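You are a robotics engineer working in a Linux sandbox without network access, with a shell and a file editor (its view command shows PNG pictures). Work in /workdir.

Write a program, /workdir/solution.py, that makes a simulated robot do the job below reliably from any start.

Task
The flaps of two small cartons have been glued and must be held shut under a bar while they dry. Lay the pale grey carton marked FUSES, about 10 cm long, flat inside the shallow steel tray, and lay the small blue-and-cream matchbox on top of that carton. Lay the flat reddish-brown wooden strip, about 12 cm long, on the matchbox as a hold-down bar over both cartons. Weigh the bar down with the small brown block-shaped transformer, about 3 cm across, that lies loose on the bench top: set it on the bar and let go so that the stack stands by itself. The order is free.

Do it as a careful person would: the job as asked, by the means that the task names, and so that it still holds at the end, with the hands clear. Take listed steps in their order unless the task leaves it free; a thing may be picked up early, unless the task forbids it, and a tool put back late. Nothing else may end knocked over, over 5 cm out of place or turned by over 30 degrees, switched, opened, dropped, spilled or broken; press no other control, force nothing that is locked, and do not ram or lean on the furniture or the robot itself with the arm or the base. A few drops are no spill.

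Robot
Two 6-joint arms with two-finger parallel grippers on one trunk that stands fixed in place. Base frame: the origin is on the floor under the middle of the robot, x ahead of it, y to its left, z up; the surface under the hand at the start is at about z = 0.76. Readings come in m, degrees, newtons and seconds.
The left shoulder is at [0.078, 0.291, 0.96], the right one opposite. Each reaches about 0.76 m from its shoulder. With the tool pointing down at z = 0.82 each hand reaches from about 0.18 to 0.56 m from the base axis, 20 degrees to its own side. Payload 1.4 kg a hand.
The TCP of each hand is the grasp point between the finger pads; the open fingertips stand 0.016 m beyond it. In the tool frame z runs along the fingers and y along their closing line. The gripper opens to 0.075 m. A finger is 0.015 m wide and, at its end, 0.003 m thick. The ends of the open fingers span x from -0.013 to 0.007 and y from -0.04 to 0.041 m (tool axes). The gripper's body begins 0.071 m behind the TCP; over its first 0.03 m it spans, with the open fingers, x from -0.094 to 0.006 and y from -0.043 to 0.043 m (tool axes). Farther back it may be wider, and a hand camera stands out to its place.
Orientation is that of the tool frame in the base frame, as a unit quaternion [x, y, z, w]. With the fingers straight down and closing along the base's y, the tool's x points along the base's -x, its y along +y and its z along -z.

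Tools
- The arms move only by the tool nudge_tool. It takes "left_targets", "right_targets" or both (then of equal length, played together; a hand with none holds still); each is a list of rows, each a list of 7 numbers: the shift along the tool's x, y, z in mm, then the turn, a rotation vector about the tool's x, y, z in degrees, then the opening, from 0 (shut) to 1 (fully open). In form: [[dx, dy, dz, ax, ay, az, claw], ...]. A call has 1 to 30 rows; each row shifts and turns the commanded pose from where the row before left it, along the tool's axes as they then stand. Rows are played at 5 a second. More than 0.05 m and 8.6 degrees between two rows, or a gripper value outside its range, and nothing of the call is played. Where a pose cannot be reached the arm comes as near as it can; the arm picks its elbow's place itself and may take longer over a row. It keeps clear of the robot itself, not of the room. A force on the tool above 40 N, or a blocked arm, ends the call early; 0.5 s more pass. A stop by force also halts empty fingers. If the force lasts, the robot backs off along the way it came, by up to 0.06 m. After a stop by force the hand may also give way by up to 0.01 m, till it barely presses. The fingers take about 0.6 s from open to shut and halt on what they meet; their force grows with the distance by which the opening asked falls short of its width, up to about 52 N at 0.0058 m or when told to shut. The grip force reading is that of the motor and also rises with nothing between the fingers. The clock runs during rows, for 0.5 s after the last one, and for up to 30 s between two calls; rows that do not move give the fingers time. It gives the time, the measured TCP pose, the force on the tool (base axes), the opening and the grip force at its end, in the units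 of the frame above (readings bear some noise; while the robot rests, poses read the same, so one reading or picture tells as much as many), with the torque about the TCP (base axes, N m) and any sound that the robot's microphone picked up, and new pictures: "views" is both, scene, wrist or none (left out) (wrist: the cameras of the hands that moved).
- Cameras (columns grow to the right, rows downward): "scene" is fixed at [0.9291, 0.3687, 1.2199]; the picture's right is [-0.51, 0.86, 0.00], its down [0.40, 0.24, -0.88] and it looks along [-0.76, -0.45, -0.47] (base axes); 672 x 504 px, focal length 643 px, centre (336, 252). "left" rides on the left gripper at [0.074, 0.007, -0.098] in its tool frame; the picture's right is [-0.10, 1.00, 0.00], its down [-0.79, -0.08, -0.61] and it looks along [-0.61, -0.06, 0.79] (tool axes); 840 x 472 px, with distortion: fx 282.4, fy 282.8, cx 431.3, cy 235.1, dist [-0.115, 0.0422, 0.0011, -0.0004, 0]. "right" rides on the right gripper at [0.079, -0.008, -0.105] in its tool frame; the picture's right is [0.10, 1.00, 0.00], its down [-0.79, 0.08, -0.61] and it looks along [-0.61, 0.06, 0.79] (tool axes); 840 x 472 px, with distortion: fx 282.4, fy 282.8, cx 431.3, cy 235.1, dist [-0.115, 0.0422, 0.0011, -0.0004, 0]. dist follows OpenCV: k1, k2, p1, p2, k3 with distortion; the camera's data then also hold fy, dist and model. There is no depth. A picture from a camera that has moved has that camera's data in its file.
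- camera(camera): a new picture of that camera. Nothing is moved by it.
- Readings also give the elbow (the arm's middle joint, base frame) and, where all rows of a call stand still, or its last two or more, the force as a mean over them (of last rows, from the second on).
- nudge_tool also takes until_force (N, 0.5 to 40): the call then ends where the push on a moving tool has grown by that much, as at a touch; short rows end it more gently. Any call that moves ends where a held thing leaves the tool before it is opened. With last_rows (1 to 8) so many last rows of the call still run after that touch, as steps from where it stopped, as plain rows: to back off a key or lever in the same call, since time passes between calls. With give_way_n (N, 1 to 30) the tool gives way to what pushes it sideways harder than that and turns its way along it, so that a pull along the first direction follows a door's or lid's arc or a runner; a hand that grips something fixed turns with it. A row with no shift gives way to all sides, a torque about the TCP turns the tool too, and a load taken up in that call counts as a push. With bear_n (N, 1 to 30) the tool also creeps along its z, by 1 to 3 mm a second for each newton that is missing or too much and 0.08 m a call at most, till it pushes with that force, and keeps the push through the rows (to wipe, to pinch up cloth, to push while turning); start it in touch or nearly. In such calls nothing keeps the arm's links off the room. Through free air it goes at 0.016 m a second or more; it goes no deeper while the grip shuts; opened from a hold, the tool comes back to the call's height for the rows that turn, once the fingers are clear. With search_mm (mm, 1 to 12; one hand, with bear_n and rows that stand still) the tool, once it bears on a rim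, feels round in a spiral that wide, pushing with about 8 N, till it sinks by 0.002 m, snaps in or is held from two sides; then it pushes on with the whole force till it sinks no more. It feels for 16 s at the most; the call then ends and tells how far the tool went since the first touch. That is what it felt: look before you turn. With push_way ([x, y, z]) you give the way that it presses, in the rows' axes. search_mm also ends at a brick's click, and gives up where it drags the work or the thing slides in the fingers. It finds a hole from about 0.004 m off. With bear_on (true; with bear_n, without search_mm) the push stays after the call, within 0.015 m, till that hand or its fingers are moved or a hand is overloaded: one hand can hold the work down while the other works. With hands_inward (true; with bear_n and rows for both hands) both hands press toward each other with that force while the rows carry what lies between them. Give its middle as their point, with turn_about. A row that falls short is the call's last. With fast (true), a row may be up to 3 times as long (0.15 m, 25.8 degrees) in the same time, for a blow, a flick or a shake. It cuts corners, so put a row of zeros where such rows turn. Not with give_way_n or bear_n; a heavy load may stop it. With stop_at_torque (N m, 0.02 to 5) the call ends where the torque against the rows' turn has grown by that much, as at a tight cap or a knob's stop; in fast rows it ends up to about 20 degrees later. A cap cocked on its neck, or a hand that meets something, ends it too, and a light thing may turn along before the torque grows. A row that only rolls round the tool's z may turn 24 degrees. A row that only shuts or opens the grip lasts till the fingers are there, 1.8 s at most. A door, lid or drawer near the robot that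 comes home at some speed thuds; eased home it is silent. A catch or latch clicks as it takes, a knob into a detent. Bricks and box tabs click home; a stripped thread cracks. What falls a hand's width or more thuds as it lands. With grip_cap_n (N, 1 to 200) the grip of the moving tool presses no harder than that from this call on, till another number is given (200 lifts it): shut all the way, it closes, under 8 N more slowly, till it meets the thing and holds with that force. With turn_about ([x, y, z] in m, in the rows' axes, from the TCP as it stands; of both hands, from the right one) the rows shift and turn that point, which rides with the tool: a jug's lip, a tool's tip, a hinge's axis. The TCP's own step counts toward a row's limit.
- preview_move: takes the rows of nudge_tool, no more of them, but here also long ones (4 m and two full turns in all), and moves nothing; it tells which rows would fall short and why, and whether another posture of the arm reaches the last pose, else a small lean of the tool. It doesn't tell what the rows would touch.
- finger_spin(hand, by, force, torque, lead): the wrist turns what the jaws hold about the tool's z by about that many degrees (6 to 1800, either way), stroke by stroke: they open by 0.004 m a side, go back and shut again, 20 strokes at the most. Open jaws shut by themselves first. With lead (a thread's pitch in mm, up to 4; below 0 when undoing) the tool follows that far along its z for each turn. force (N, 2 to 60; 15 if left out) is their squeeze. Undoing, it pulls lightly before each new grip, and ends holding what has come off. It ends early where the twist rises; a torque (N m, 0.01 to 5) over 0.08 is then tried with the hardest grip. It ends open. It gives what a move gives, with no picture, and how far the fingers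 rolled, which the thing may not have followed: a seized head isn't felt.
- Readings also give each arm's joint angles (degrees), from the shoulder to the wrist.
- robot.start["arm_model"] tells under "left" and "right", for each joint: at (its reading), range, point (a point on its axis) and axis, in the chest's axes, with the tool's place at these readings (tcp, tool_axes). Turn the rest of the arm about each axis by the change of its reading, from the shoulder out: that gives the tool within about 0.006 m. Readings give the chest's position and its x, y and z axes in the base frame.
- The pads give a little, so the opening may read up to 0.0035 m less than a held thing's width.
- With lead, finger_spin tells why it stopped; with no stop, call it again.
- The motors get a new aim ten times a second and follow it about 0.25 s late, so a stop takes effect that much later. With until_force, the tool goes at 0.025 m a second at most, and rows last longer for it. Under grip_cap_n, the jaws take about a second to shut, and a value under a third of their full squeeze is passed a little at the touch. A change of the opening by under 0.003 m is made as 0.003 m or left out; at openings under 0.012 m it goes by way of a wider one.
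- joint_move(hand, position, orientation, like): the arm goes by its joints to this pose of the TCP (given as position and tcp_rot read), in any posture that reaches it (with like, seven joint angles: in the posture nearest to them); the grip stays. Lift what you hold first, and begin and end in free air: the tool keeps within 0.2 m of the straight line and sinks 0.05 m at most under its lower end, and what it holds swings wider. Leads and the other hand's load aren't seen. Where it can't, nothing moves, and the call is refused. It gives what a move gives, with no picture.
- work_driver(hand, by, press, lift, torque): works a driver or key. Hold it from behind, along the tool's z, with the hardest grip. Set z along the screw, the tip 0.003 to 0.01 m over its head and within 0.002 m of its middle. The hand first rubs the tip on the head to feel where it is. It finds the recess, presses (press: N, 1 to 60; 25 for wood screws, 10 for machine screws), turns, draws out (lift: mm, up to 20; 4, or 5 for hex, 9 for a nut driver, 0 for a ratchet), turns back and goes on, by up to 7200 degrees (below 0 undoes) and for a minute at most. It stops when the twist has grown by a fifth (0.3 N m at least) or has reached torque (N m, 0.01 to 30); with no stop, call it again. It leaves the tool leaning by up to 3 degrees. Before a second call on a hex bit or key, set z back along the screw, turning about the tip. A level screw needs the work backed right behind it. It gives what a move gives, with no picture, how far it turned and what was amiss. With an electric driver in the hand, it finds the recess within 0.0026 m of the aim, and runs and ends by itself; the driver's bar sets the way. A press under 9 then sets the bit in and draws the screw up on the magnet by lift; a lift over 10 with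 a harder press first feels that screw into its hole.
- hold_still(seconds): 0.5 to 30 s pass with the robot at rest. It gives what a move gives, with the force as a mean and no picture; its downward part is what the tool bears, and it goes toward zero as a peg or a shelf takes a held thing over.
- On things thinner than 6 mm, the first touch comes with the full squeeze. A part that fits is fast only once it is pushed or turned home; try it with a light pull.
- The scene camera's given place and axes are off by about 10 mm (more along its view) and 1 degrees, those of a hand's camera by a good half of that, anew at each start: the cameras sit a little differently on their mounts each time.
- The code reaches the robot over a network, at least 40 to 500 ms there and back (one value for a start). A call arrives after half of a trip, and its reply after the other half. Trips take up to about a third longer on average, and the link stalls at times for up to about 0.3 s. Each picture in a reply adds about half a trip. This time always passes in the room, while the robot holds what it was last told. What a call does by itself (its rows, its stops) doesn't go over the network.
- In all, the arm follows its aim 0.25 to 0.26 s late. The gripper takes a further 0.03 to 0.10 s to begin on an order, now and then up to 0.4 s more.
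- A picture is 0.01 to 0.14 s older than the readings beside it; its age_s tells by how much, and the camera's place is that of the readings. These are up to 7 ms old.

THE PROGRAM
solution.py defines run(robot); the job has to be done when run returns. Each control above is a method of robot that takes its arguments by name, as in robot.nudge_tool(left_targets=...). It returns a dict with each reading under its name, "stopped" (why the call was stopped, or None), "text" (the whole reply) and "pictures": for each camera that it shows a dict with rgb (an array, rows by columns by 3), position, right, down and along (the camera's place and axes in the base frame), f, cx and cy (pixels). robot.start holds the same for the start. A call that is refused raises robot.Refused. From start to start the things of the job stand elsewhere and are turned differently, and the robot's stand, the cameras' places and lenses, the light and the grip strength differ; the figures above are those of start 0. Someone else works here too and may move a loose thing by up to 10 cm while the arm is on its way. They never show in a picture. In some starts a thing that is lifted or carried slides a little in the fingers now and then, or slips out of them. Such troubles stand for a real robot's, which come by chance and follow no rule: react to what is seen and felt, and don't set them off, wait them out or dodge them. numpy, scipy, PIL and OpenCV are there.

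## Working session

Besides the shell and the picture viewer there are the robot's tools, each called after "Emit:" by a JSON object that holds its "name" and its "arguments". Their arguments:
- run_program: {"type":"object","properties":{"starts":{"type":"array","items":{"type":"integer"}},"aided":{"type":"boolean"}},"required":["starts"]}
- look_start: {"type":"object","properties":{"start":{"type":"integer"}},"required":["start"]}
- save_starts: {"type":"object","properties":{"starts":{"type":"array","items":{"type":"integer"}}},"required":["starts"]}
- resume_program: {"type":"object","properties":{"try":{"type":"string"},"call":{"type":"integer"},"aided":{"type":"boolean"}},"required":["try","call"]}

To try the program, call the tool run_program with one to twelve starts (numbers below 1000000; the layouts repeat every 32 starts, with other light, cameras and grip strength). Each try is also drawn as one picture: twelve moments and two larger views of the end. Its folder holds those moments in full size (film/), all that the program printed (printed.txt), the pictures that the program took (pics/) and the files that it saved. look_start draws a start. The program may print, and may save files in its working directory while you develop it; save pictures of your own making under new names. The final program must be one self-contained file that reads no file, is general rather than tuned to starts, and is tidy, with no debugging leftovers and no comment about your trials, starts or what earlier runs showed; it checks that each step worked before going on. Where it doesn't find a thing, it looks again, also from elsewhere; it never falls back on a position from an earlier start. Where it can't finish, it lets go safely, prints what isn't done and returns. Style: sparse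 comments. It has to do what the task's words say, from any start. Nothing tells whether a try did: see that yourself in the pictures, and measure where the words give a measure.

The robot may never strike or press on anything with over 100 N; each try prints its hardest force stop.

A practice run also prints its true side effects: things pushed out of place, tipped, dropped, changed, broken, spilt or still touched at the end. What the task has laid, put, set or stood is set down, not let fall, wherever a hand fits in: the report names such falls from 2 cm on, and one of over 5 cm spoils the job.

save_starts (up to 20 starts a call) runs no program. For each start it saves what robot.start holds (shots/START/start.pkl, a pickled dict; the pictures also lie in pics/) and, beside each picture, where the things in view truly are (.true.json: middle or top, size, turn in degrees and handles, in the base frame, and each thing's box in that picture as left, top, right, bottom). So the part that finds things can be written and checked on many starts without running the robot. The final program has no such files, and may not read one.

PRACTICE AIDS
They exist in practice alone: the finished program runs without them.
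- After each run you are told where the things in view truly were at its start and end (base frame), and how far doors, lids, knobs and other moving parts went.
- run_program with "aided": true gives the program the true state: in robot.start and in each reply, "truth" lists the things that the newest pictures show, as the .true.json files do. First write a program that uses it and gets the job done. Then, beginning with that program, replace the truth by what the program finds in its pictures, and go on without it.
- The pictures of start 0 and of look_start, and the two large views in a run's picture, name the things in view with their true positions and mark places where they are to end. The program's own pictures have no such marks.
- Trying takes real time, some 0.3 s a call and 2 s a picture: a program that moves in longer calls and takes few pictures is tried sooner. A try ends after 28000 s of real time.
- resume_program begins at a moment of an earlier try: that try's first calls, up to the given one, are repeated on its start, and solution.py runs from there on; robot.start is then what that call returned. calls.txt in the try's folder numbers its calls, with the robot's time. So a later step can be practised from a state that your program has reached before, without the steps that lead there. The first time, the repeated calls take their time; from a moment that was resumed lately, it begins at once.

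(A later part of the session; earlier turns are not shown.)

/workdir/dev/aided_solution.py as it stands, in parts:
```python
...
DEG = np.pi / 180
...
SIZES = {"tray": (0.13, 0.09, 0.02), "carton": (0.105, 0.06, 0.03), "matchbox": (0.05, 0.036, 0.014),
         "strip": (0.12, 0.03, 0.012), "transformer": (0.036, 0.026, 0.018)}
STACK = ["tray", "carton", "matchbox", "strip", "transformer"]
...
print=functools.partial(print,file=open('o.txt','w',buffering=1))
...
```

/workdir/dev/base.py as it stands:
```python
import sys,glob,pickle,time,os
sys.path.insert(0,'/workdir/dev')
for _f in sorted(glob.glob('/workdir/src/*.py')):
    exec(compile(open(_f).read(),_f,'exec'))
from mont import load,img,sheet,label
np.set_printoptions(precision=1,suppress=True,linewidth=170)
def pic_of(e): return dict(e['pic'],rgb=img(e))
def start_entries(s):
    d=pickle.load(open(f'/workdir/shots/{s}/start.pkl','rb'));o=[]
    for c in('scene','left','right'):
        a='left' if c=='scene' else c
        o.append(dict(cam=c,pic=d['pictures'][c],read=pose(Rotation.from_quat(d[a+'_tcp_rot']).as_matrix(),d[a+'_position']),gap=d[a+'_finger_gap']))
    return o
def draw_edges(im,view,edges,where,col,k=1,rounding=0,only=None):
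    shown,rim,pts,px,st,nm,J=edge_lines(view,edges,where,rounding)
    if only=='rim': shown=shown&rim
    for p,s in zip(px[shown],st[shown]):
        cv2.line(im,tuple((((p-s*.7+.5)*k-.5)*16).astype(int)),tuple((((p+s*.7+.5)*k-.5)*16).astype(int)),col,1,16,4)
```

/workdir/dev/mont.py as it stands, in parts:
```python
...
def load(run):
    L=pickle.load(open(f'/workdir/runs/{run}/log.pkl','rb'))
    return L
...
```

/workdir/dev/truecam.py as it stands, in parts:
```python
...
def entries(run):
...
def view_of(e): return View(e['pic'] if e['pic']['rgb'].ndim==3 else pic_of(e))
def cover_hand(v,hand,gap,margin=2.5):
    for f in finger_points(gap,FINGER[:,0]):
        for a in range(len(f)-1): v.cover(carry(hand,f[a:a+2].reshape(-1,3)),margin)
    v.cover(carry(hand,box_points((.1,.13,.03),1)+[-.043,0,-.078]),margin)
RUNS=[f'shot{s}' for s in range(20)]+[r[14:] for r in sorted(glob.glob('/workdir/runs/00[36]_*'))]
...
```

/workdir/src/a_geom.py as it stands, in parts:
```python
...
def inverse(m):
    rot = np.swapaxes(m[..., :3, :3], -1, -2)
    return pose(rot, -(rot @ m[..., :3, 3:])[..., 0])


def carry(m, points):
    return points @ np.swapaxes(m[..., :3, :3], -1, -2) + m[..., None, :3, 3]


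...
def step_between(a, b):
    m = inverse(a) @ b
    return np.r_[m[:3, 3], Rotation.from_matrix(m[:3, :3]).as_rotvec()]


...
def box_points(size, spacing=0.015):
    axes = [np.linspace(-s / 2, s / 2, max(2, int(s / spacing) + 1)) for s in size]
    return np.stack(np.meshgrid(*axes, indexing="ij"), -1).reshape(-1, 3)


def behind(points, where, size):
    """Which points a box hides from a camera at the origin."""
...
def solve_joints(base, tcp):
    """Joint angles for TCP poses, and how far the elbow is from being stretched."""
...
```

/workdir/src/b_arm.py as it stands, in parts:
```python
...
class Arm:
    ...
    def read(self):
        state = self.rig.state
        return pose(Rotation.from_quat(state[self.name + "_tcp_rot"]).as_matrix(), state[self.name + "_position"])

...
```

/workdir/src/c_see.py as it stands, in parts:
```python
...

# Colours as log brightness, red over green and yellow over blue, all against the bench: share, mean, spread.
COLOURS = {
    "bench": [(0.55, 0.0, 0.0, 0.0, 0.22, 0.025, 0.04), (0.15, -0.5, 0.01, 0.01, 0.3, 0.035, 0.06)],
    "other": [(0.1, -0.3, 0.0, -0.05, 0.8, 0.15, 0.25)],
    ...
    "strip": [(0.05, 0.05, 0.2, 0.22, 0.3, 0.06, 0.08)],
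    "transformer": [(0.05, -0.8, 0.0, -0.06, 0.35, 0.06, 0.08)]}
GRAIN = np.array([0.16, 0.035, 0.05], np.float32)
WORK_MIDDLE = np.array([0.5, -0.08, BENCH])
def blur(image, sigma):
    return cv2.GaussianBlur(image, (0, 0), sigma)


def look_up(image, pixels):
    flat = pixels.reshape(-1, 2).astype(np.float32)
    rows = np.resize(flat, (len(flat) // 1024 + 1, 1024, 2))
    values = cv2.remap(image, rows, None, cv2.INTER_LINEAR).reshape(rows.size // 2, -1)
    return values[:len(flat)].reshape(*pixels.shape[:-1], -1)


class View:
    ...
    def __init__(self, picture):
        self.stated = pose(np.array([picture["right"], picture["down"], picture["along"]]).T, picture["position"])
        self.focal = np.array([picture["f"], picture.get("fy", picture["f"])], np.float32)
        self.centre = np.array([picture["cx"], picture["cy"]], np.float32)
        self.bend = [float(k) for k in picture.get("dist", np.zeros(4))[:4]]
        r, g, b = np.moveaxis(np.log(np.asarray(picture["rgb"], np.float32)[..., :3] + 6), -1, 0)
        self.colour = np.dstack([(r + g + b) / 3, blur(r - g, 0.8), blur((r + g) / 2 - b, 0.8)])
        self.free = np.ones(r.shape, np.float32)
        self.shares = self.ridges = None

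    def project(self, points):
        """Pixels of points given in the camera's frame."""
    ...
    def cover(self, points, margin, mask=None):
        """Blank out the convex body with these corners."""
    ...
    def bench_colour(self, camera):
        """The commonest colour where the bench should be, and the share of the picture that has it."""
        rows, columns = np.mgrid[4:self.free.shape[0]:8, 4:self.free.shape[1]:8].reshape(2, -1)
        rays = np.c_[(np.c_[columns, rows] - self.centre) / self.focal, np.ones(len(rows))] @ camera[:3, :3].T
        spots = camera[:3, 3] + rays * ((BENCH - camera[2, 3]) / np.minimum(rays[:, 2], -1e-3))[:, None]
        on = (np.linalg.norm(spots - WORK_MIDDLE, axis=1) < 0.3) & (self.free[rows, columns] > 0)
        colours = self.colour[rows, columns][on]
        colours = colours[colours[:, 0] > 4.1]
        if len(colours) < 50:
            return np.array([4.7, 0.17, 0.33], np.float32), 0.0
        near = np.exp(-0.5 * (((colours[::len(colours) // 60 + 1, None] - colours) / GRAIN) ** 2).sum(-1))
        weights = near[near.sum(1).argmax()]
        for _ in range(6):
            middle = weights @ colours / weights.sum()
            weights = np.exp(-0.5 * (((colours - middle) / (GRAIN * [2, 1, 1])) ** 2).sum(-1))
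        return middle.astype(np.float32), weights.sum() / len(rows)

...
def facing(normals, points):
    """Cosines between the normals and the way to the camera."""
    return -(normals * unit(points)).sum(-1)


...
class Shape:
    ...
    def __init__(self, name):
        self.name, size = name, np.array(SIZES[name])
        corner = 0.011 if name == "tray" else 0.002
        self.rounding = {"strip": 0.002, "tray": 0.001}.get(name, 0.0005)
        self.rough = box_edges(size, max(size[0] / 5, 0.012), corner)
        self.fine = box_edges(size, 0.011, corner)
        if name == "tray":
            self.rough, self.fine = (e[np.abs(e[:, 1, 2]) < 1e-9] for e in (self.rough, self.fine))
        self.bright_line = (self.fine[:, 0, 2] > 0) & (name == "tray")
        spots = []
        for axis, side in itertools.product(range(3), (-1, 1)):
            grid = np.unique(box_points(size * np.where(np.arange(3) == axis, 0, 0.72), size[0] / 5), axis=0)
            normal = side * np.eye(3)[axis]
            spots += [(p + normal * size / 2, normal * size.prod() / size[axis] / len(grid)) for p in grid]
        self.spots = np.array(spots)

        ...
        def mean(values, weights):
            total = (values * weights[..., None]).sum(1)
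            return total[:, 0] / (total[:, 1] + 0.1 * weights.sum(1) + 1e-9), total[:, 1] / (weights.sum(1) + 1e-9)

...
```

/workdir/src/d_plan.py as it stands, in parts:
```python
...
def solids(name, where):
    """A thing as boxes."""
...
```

View /workdir/out/a.png

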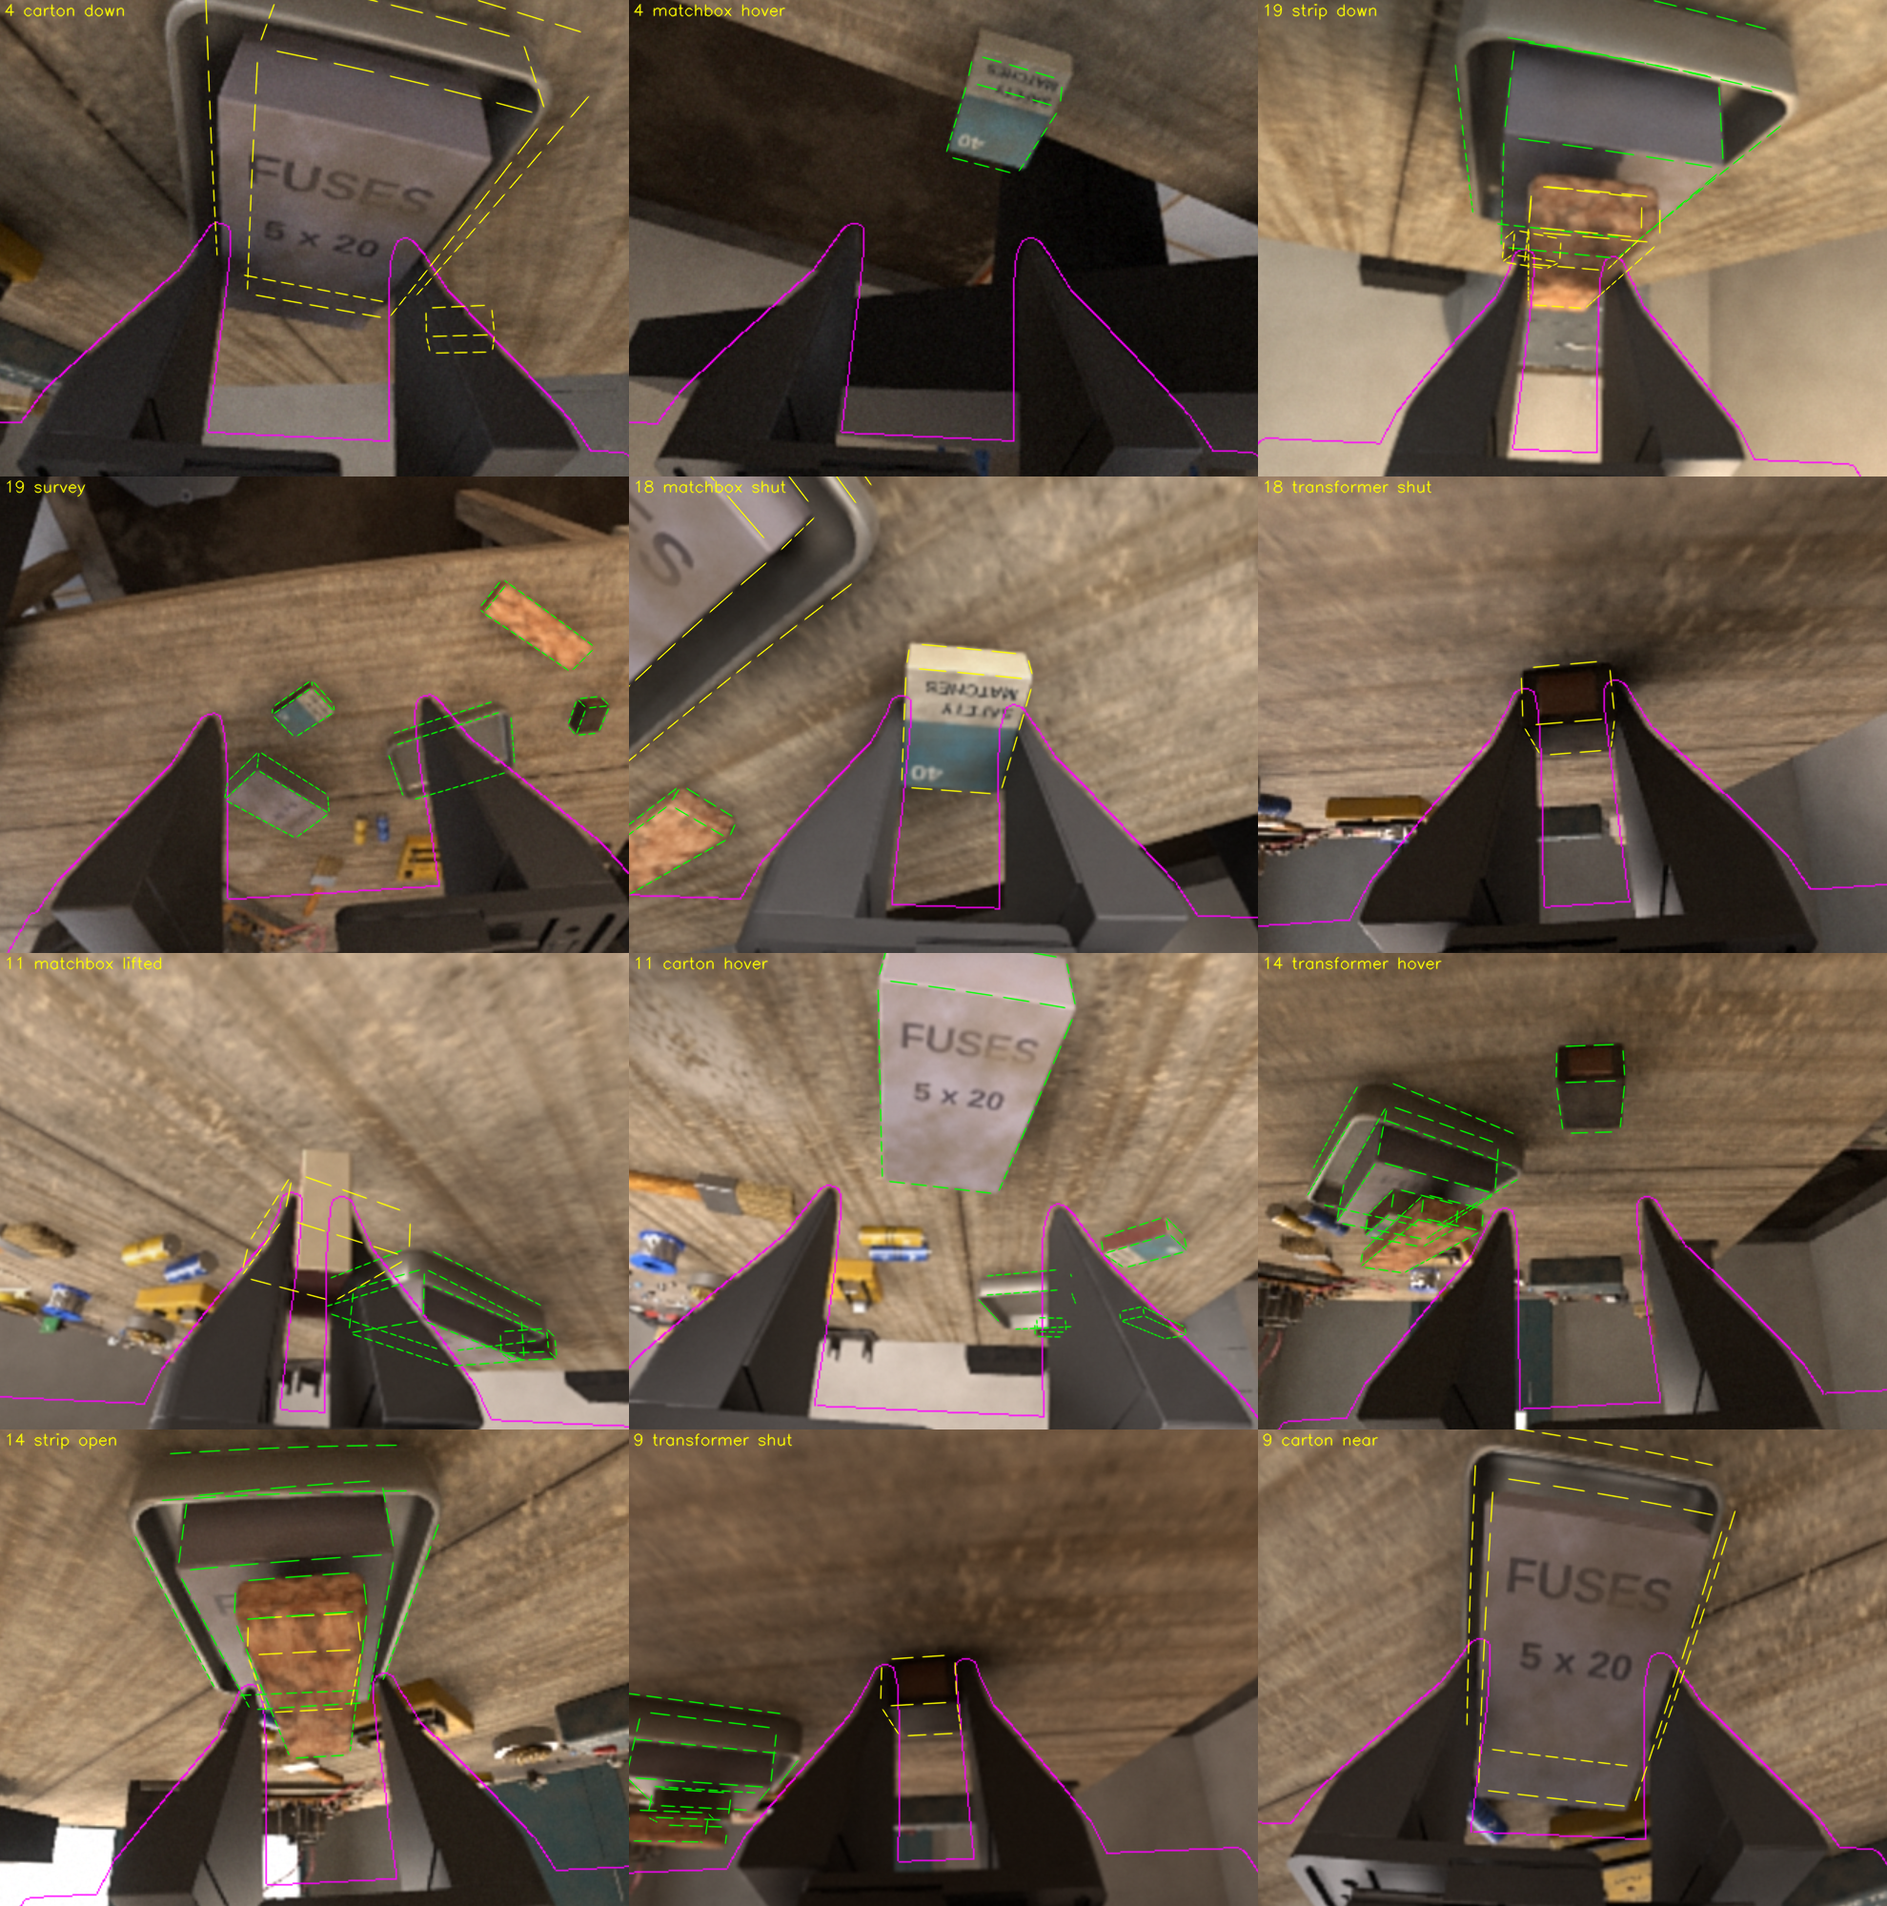

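```bash
cd /workdir && cat > dev/stat1.py <<'E'
from truecam import *
R=pickle.load(open('out/cams.pkl','rb'));dev=[];dE=[]
U=np.r_[[1e3]*3,[1/DEG]*3]
for run in RUNS[20:]:
    es=entries(run)
    for c in('left','right','scene'):
        b=np.array([[*o['bench'],o['share']] for e,o in zip(es,R[run]) if e['cam']==c]).reshape(-1,4)
        if len(b)>5: dev+=list(np.c_[b[:,:3]-np.median(b[:,:3],0),b[:,3],b[:,0],np.full(len(b),c=='scene')])
    last={}
    for e,o in zip(es,R[run]):
        c=e['cam']
        if c=='scene' or sum(r[0]>.5 for r in o['res'].values())<2: continue
        q=solve_joints(np.array([.06,.3 if c=='left' else -.3,.96]),e['read'])[0]
        T=e['read']@o['E'];w=np.r_[T[:3,3]-e['read'][:3,3],Rotation.from_matrix(T[:3,:3]@e['read'][:3,:3].T).as_rotvec()]*U
        if run in('006_start18','006_start14') and e['tag'].split()[-1] in('hover','survey','low','near','left','over','lifted'): print(run[9:],c[0],e['tag'][:4],e['tag'].split()[-1].ljust(7),'tool',step_between(np.eye(4),o['E'])*U,'world',w)
        if c in last: 
            d=step_between(last[c][0],e['read'])*U;dE.append([np.linalg.norm(d[:3]),np.linalg.norm(d[3:]),*(step_between(last[c][1],o['E'])*U),*(w-last[c][2]),*(step_between(np.eye(4),o['E'])*U)])
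        last[c]=(e['read'],o['E'],w)
dev=np.array(dev);dE=np.array(dE)
for lo,hi in((0,.03),(.03,.08),(.08,.15),(.15,1)):
    k=(dev[:,3]>=lo)&(dev[:,3]<hi)&(dev[:,5]==0);print('share',lo,k.sum(),(np.percentile(np.abs(dev[k,:3]),[50,95],0)*100).round().tolist(),np.percentile(dev[k,4],[5,50,95]))
for lo,hi in((0,10),(10,35),(35,80),(80,1000)):
    k=(dE[:,0]>=lo)&(dE[:,0]<hi);print('move',lo,k.sum(),'tool',np.sqrt((dE[k,2:8]**2).mean(0)),'world',np.sqrt((dE[k,8:14]**2).mean(0)))
print('E rms',np.sqrt((dE[:,14:]**2).mean(0)),'max',np.abs(dE[:,14:]).max(0))
E
python dev/stat1.py
```

```text
14 l surv survey  tool [ 0.  -1.8 -0.5  0.6  0.4 -3.5] world [-1.3 -1.2  0.5 -0.4  1.   3.4]
14 l cart over    tool [ 3.9 -4.1 -6.5 -0.4 -1.4 -2.8] world [-4.2  6.9  3.2 -1.4  1.3  2.5]
14 l cart near    tool [ 4.4 -4.2 -3.8  0.  -0.8 -3. ] world [-4.2  5.8  0.7 -0.8  1.7  2.5]
14 l cart left    tool [ 4.8 -2.9 -4.1 -0.  -0.8 -3. ] world [-2.9  6.3  0.9 -0.6  1.6  2.5]
14 l matc over    tool [ 4.  -1.4 -1.2  0.9  0.3 -2.3] world [-4.1 -1.4 -0.9 -1.9  0.3  1.6]
14 l matc near    tool [ 3.2  0.3 -0.2  0.7  0.5 -2.5] world [-2.9  0.2 -1.5 -1.8  0.4  1.8]
14 l matc left    tool [ 3.6  0.8 -0.1  0.7  0.4 -2.6] world [-3.2  0.8 -1.7 -1.9  0.3  1.9]
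14 l stri hover   tool [ 0.6  1.9  2.3 -0.4 -0.1 -3.5] world [-0.8  1.9 -2.2 -1.  -1.   3.2]
14 l stri low     tool [ 1.3  2.3  0.9 -0.2 -0.  -3.3] world [-2.   1.4 -1.4 -1.1 -1.   3. ]
14 l stri lifted  tool [ 0.9  4.6  0.1 -0.4  0.1 -3.2] world [-3.5  3.  -0.4 -1.  -0.7  2.9]
14 l stri left    tool [ 4.3 -5.  -2.8 -0.2 -0.2 -3.2] world [-5.2  4.9  0.2 -0.3  1.4  2.8]
14 l tran hover   tool [ 3.6 -2.4 -4.2  0.9 -0.3 -3.2] world [-5.5  2.1  1.5 -2.   1.6  2.2]
14 l tran low     tool [ 3.2 -2.1 -4.9  0.6 -0.4 -3.2] world [-5.3  2.3  2.2 -1.9  1.3  2.3]
14 l tran lifted  tool [ 5.1  0.  -5.5  0.6 -0.3 -3.1] world [-5.1  5.2  1.8 -1.7  1.4  2.3]
14 l tran over    tool [ 6.  -3.6 -5.5 -0.2 -0.6 -3.2] world [-4.1  7.8  1.1 -0.7  1.6  2.7]
14 l tran near    tool [ 5.7 -4.4 -5.5 -0.2 -0.4 -2.9] world [-4.8  7.6  1.4 -0.4  1.4  2.5]
14 l tran left    tool [ 2.8 -5.2 -4.5 -0.2 -0.2 -2.9] world [-5.5  4.6  2.  -0.3  1.5  2.4]
18 l surv survey  tool [ 4.   5.9  0.6 -1.2  2.5 -2.4] world [ 1.3  7.  -1.   2.5  1.1  2.5]
18 r cart hover   tool [-1.8  1.8 -1.3  1.2 -2.2  1.6] world [-1.4  2.1  1.4  1.9 -1.6 -1.6]
18 r cart low     tool [-2.2  2.  -0.8  1.3 -2.3  1.4] world [-1.4  2.5  1.   1.9 -1.7 -1.5]
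18 r cart lifted  tool [ 0.4  2.5 -1.5  1.8 -2.3  1.6] world [-2.6  0.1  1.5  1.8 -2.2 -1.8]
18 r cart left    tool [ 2.4  3.4  0.5  0.4 -2.4  1.8] world [-4.1  0.4 -0.6  1.6 -1.7 -1.8]
18 r matc hover   tool [-3.2  2.3  0.1  1.6 -2.1  1.7] world [-3.2  2.3  0.4  2.4 -0.5 -1.9]
18 r matc low     tool [-3.7  1.6 -0.7  1.6 -1.9  1.5] world [-2.7  2.8  1.3  2.2 -0.6 -1.7]
18 r matc hover   tool [-5.2  2.9 -0.5  1.7 -1.6  1.3] world [-3.9  4.4  1.   1.9 -1.2 -1.4]
18 r matc low     tool [-2.9  1.7  0.3  1.7 -1.8  1.4] world [-2.3  2.5  0.   2.  -1.2 -1.5]
18 r matc lifted  tool [-3.   3.8  0.4  2.  -1.5  1.2] world [-4.3  2.2 -0.2  1.8 -1.5 -1.3]
18 r stri over    tool [-0.1  5.3 -1.7  1.7 -1.8 -0.2] world [-4.3  3.1  1.6  0.2 -2.4 -0.5]
18 r stri near    tool [ 2.   1.4 -9.1  1.1 -2.1  0.2] world [-4.7 -3.3  7.5  1.  -2.1 -0.6]
18 r stri left    tool [-0.1  3.  -4.   0.2 -2.2  0.7] world [-3.2  0.9  3.8  1.7 -1.4 -0.8]
18 l tran hover   tool [ 9.3  3.6  0.   0.   3.1 -3.1] world [-2.5  7.6 -6.1  0.7  3.7  2.4]
18 l tran low     tool [ 9.6  1.4 -1.1 -0.3  3.  -3.2] world [-4.7  6.7 -5.4  0.8  3.4  2.6]
18 l tran lifted  tool [10.4  5.4 -2.1 -0.5  3.1 -2.6] world [-2.9 10.5 -4.9  1.3  3.1  2.4]
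18 l tran over    tool [12.8  7.3  2.7 -1.4  2.  -1.7] world [ -1.1  11.1 -10.1   1.4   1.4   2.2]
18 l tran near    tool [12.3  6.7  2.9 -1.2  2.  -1.6] world [ -0.9  10.1 -10.1   1.3   1.5   2. ]
18 l tran left    tool [12.4  9.   1.9 -0.9  1.8 -1.8] world [ 0.4 12.  -9.6  0.9  1.7  1.9]
share 0 16 [[12.0, 2.0, 5.0], [25.0, 7.0, 10.0]] [4.7 4.7 4.7]
share 0.03 12 [[3.0, 1.0, 2.0], [12.0, 2.0, 3.0]] [4.5 4.7 4.9]
share 0.08 66 [[6.0, 1.0, 1.0], [22.0, 1.0, 3.0]] [4.3 4.5 4.9]
share 0.15 412 [[5.0, 0.0, 1.0], [17.0, 1.0, 2.0]] [4.5 4.7 5. ]
move 0 71 tool [0.7 1.1 0.9 0.5 0.4 0.2] world [1.  1.  0.8 0.4 0.5 0.2]
move 10 93 tool [1.2 1.4 1.7 0.5 0.9 0.3] world [1.2 1.4 1.5 0.3 0.5 0.3]
move 35 93 tool [1.4 1.4 1.7 0.5 0.5 0.3] world [1.5 1.6 1.7 0.4 0.6 0.3]
move 80 65 tool [4.4 4.1 3.8 1.9 1.6 0.9] world [3.6 3.9 3.9 1.3 1.5 0.9]
E rms [5.  5.3 4.3 1.9 1.9 2.3] max [17.7 17.7 12.8  4.8  5.4  6.4]
```

```bash
cd /workdir && cat > dev/collect.py <<'E'
from truecam import *
R=pickle.load(open('out/cams.pkl','rb'))
def work(run):
    rng=np.random.default_rng(1);es=entries(run);out=[];seen={}
    for e,o in zip(es,R[run]):
        c=e['cam'];tag=e['tag'].split()[-1]
        if o['share']<.06 or tag in('around','shut','down','open','parked'): continue
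        if c=='scene' and tag not in('start','survey','left'): continue
        good=[n for n,r in o['res'].items() if r[0]>.42 and r[3]>.45]
        if len(good)<(3 if c=='scene' else 2) or any(t>1 for w,t in e['T'].values()): continue
        v=view_of(e);col=blur(v.colour,.8)-o['bench']
        if c!='scene': cover_hand(v,inverse(o['mount']),e['gap'],4)
        W={n:inverse(o['cam'])@w for n,(w,t) in e['T'].items()}
        for k,n in enumerate(STACK):
            if n not in W or not(n in good or (n==e['held'] and c!='scene' and tag=='lifted')): continue
            size=np.array(SIZES[n]);ax=rng.integers(0,3,3000);sg=rng.choice([-1,1],3000);N=np.eye(3)[ax]*sg[:,None]
            P=rng.uniform(-.5,.5,(3000,3))*(size-.004)*(1-np.abs(N))+N*size/2
            p=carry(W[n],P);w=np.maximum(facing(N@W[n][:3,:3].T,p),0)*size.prod()/size[ax]
            for m in W:
                if m!=n:
                    for b,s in solids(m,W[m]): w[behind(p,b,np.array(s)+(.001 if m=='tray' else .004))]=0
            uv=v.project(p);tot=w.sum();w*=look_up(v.free,uv)[:,0]>.9
            if w.sum()<1e-9 or w.sum()<.1*tot: continue
            i=rng.choice(3000,int(80*w.sum()/tot)+10,p=w/w.sum());out.append(np.c_[look_up(col,uv[i]),np.full(len(i),k),np.full(len(i),c=='scene'),N[i,2]])
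        m=v.free.copy()
        for n in W:
            if W[n][2,3]>.03: v.cover(carry(W[n],box_points(np.array(SIZES[n])+.003,1)),2,m)
        P=np.r_[np.concatenate([e['T'][n][0][:3,3]+rng.normal(size=(60,3))*[.045,.045,0] for n in good]),np.c_[rng.uniform(.15,.75,150),rng.uniform(-.4,.3,150),np.full(150,.77)]]
        p=carry(inverse(o['cam']),P);uv=v.project(p);k=(look_up(m,uv)[:,0]>.9)&(p[:,2]>.05)
        out.append(np.c_[look_up(col,uv[k]),np.full(k.sum(),5),np.full(k.sum(),c=='scene'),np.zeros(k.sum())])
    return np.concatenate(out) if out else np.zeros((0,6))
with mp.Pool(2) as P: D=np.concatenate(P.map(work,RUNS,1))
np.save('out/colours.npy',D);print(len(D),np.bincount(D[:,3].astype(int)))
S=np.zeros((800,1800,3),np.uint8)
for k in range(6):
    for sc,colr in((0,(0,255,0)),(1,(255,60,60))):
        d=D[(D[:,3]==k)&(D[:,4]==sc)];d=d[np.random.permutation(len(d))[:2500]]
        for row,(x,y) in enumerate(((d[:,1]*300+150,200-d[:,2]*350),(d[:,2]*250+160,530-d[:,0]*110))):
            S[np.clip(y,0,799).astype(int),(np.clip(x,0,299)+300*k).astype(int)]=colr
    cv2.drawMarker(S,(300*k+150,200),(255,255,255));cv2.drawMarker(S,(300*k+160,530),(255,255,255));cv2.putText(S,(STACK+['bg'])[k],(300*k+5,20),0,.6,(255,255,255))
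cv2.imwrite('out/a.png',S[...,::-1])
E
export OMP_NUM_THREADS=1 OPENBLAS_NUM_THREADS=1; time python dev/collect.py
```

```text
123342 [15510 18231 17894 18543 13816 39348]
real	0m5.076s
user	0m8.848s
sys	0m0.595s
```

View /workdir/out/a.png

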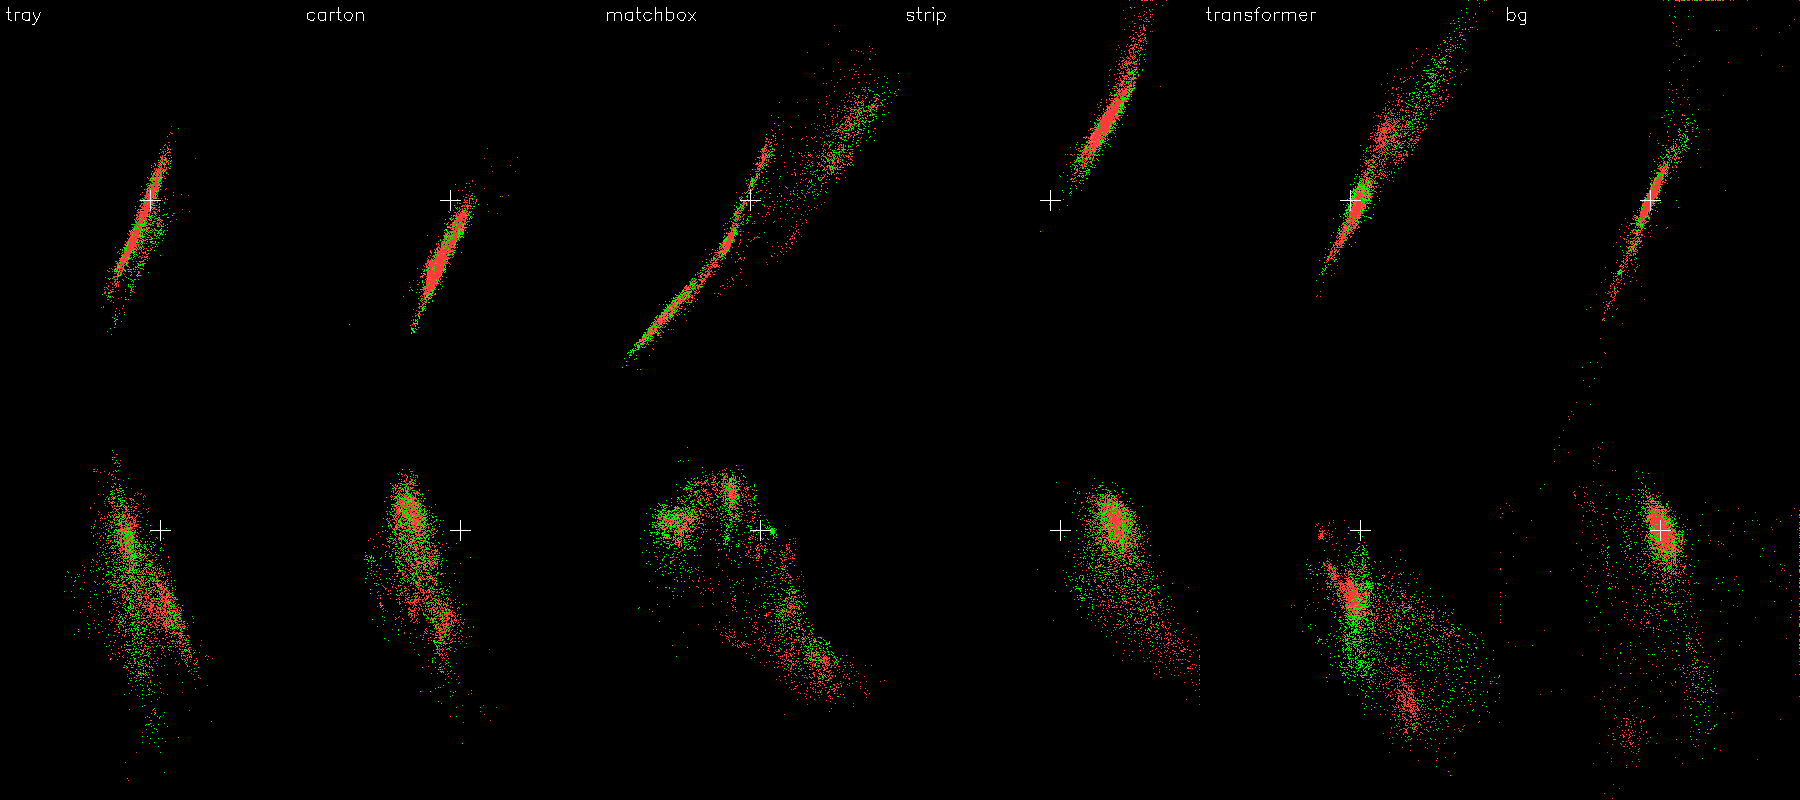

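```bash
cd /workdir && cat > dev/fit_colours.py <<'E'
import numpy as np,sys
from scipy.optimize import minimize
from scipy.cluster.vq import kmeans2
np.set_printoptions(precision=2,suppress=True,linewidth=170)
D=np.load('out/colours.npy');rng=np.random.default_rng(0);X=D[:,:3].copy()
if len(sys.argv)>1:
    bg=X[(D[:,3]==5)&(np.abs(X[:,2])<.1)&(np.abs(X[:,0])<.4)];print('slope',np.polyfit(bg[:,2],bg[:,1],1));X[:,1]-=.44*X[:,2]
    print('m sd',1.48*np.median(np.abs(bg[:,1]-.44*bg[:,2])))
X+=rng.normal(size=X.shape)*[.08,.004,.015];y=D[:,3].astype(int)
names=['tray','carton','matchbox','strip','transformer','other'];K=[3,2,4,2,3,4];prior=np.array([1,1,1,1,1,1.6]);w=(prior/np.bincount(y))[y];w/=w.sum()
def logp(X,th):
    z=(X[:,None]-th[:,1:4])*np.exp(-th[:,4:]);return th[:,0]-th[:,4:].sum(1)-.5*(z*z).sum(-1),z
th=[];cl=np.repeat(range(6),K)
for c,k in enumerate(K):
    x=X[y==c][::2];best=None
    for t in range(4):
        mu,lab=kmeans2(x/[.4,.03,.1],k,minit='++',seed=t);r=np.eye(k)[lab]
        for it in range(30):
            n=r.sum(0)+1e-6;mu=r.T@x/n[:,None];sd=np.sqrt(r.T@x**2/n[:,None]-mu**2+1e-6);p=np.c_[np.log(n/n.sum()*prior[c]/prior.sum()),mu,np.log(sd)]
            l=logp(x,p)[0];m=np.logaddexp.reduce(l,1);r=np.exp(l-m[:,None])
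        if best is None or m.mean()>best[0]: best=(m.mean(),p)
    th.append(best[1])
th=np.concatenate(th);S=np.array([1,.3,.02,.06,1,1,1]);own=cl[None]==y[:,None]
def f(v):
    t=v.reshape(-1,7)*S;t[:,0]-=np.logaddexp.reduce(t[:,0]);l,z=logp(X,t);a=np.logaddexp.reduce(l,1);lo=np.where(own,l,-1e9);b=np.logaddexp.reduce(lo,1)
    G=.12;g=(np.exp(l-a[:,None])-(1+G)*np.exp(lo-b[:,None]))*w[:,None]
    g0=g.sum(0);gr=np.c_[g0-np.exp(t[:,0])*g0.sum(),np.einsum('nk,nkd->kd',g,z)*np.exp(-t[:,4:]),np.einsum('nk,nkd->kd',g,z*z-1)]
    return w@(a-(1+G)*b),(gr*S).ravel()
s=minimize(f,(th/S).ravel(),jac=True,method='L-BFGS-B',options=dict(maxiter=120));t=s.x.reshape(-1,7)*S;t[:,0]-=np.logaddexp.reduce(t[:,0])
l=logp(X,t)[0];P=np.exp(l-np.logaddexp.reduce(l,1)[:,None])@np.eye(6)[cl]
for sc in(0,1): print(np.array([P[(y==c)&(D[:,4]==sc)].mean(0) for c in range(6)]))
o='COLOURS = {\n'
for c,n in enumerate(names):
    rows=['(%.3f, %.2f, %.3f, %.2f, %.2f, %.3f, %.3f)'%(np.exp(r[0]),*r[1:4],*np.exp(r[4:])) for r in t[cl==c]]
    o+='    "%s": [\n'%n+''.join('        '+', '.join(rows[i:i+2])+(',\n' if i+2<len(rows) else '') for i in range(0,len(rows),2))+('],\n' if c<5 else ']}\n')
print(o);s=open('src/c_see.py').read();a=s.index('COLOURS = {');b=s.index('GRAIN =');open('src/c_see.py','w').write(s[:a]+o+s[b:])
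E
time python dev/fit_colours.py rot
python - <<'E'
s=open('/workdir/src/c_see.py').read()
s=s.replace('''        self.colour = np.dstack([(r + g + b) / 3, blur(r - g, 0.8), blur((r + g) / 2 - b, 0.8)])''','''        yellow = (r + g) / 2 - b
        self.colour = np.dstack([(r + g + b) / 3, blur(r - g - 0.44 * yellow, 0.8), blur(yellow, 0.8)])''')
s=s.replace('GRAIN = np.array([0.16, 0.035, 0.05]','GRAIN = np.array([0.16, 0.016, 0.05]').replace('np.array([4.7, 0.17, 0.33]','np.array([4.7, 0.03, 0.33]')
s=s.replace("log brightness, red over green and yellow over blue","log brightness, pinkness and yellowness")
s=s.replace('''            self.rough, self.fine = (e[np.abs(e[:, 1, 2]) < 1e-9] for e in (self.rough, self.fine))
        self.bright_line = (self.fine[:, 0, 2] > 0) & (name == "tray")
''','''            self.rough, self.fine = (e[e[:, 0, 2] > 0.49 * size[2]] for e in (self.rough, self.fine))
        self.bright_line = name == "tray"
''')
open('/workdir/src/c_see.py','w').write(s)
E
```

```text
slope [0.51 0.  ]
m sd 0.006674929308891296
[[0.61 0.08 0.07 0.   0.1  0.14]
 [0.06 0.86 0.   0.   0.05 0.02]
 [0.07 0.01 0.83 0.   0.02 0.07]
 [0.   0.   0.01 0.94 0.05 0.01]
 [0.11 0.06 0.03 0.06 0.65 0.09]
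 [0.09 0.01 0.05 0.   0.07 0.79]]
[[0.61 0.05 0.08 0.   0.09 0.16]
 [0.09 0.78 0.01 0.   0.1  0.02]
 [0.07 0.02 0.75 0.   0.06 0.09]
 [0.   0.   0.01 0.91 0.07 0.01]
 [0.08 0.06 0.05 0.03 0.68 0.11]
 [0.11 0.01 0.04 0.   0.05 0.79]]
COLOURS = {
    "tray": [
        (0.090, -0.79, -0.002, -0.03, 0.31, 0.012, 0.067), (0.034, -0.13, -0.011, -0.14, 0.26, 0.008, 0.036),
        (0.029, -0.79, 0.030, -0.15, 0.46, 0.031, 0.073)],
    "carton": [
        (0.104, 0.09, 0.041, -0.19, 0.25, 0.013, 0.056), (0.051, -0.65, 0.057, -0.14, 0.33, 0.022, 0.067)],
    "matchbox": [
        (0.031, 0.27, -0.024, -0.11, 0.19, 0.009, 0.025), (0.040, -1.01, 0.222, 0.11, 0.29, 0.057, 0.109),
        (0.059, 0.02, -0.134, -0.32, 0.27, 0.034, 0.066), (0.025, -0.30, -0.006, 0.05, 0.44, 0.023, 0.103)],
    "strip": [
        (0.030, -0.71, 0.091, 0.38, 0.25, 0.024, 0.089), (0.141, -0.01, 0.085, 0.21, 0.25, 0.024, 0.070)],
    "transformer": [
        (0.007, -1.56, 0.013, 0.19, 0.23, 0.017, 0.097), (0.026, -0.99, 0.115, 0.25, 0.31, 0.039, 0.112),
        (0.096, -0.66, 0.027, -0.03, 0.31, 0.014, 0.062)],
    "other": [
        (0.092, -0.13, 0.005, 0.03, 0.17, 0.007, 0.035), (0.053, -0.78, 0.005, -0.02, 0.72, 0.019, 0.141),
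        (0.084, 0.10, -0.002, -0.01, 0.13, 0.006, 0.028), (0.008, -0.51, -0.068, 0.37, 0.61, 0.115, 0.375)]}

real	0m46.062s
user	0m53.245s
sys	0m6.017s
```

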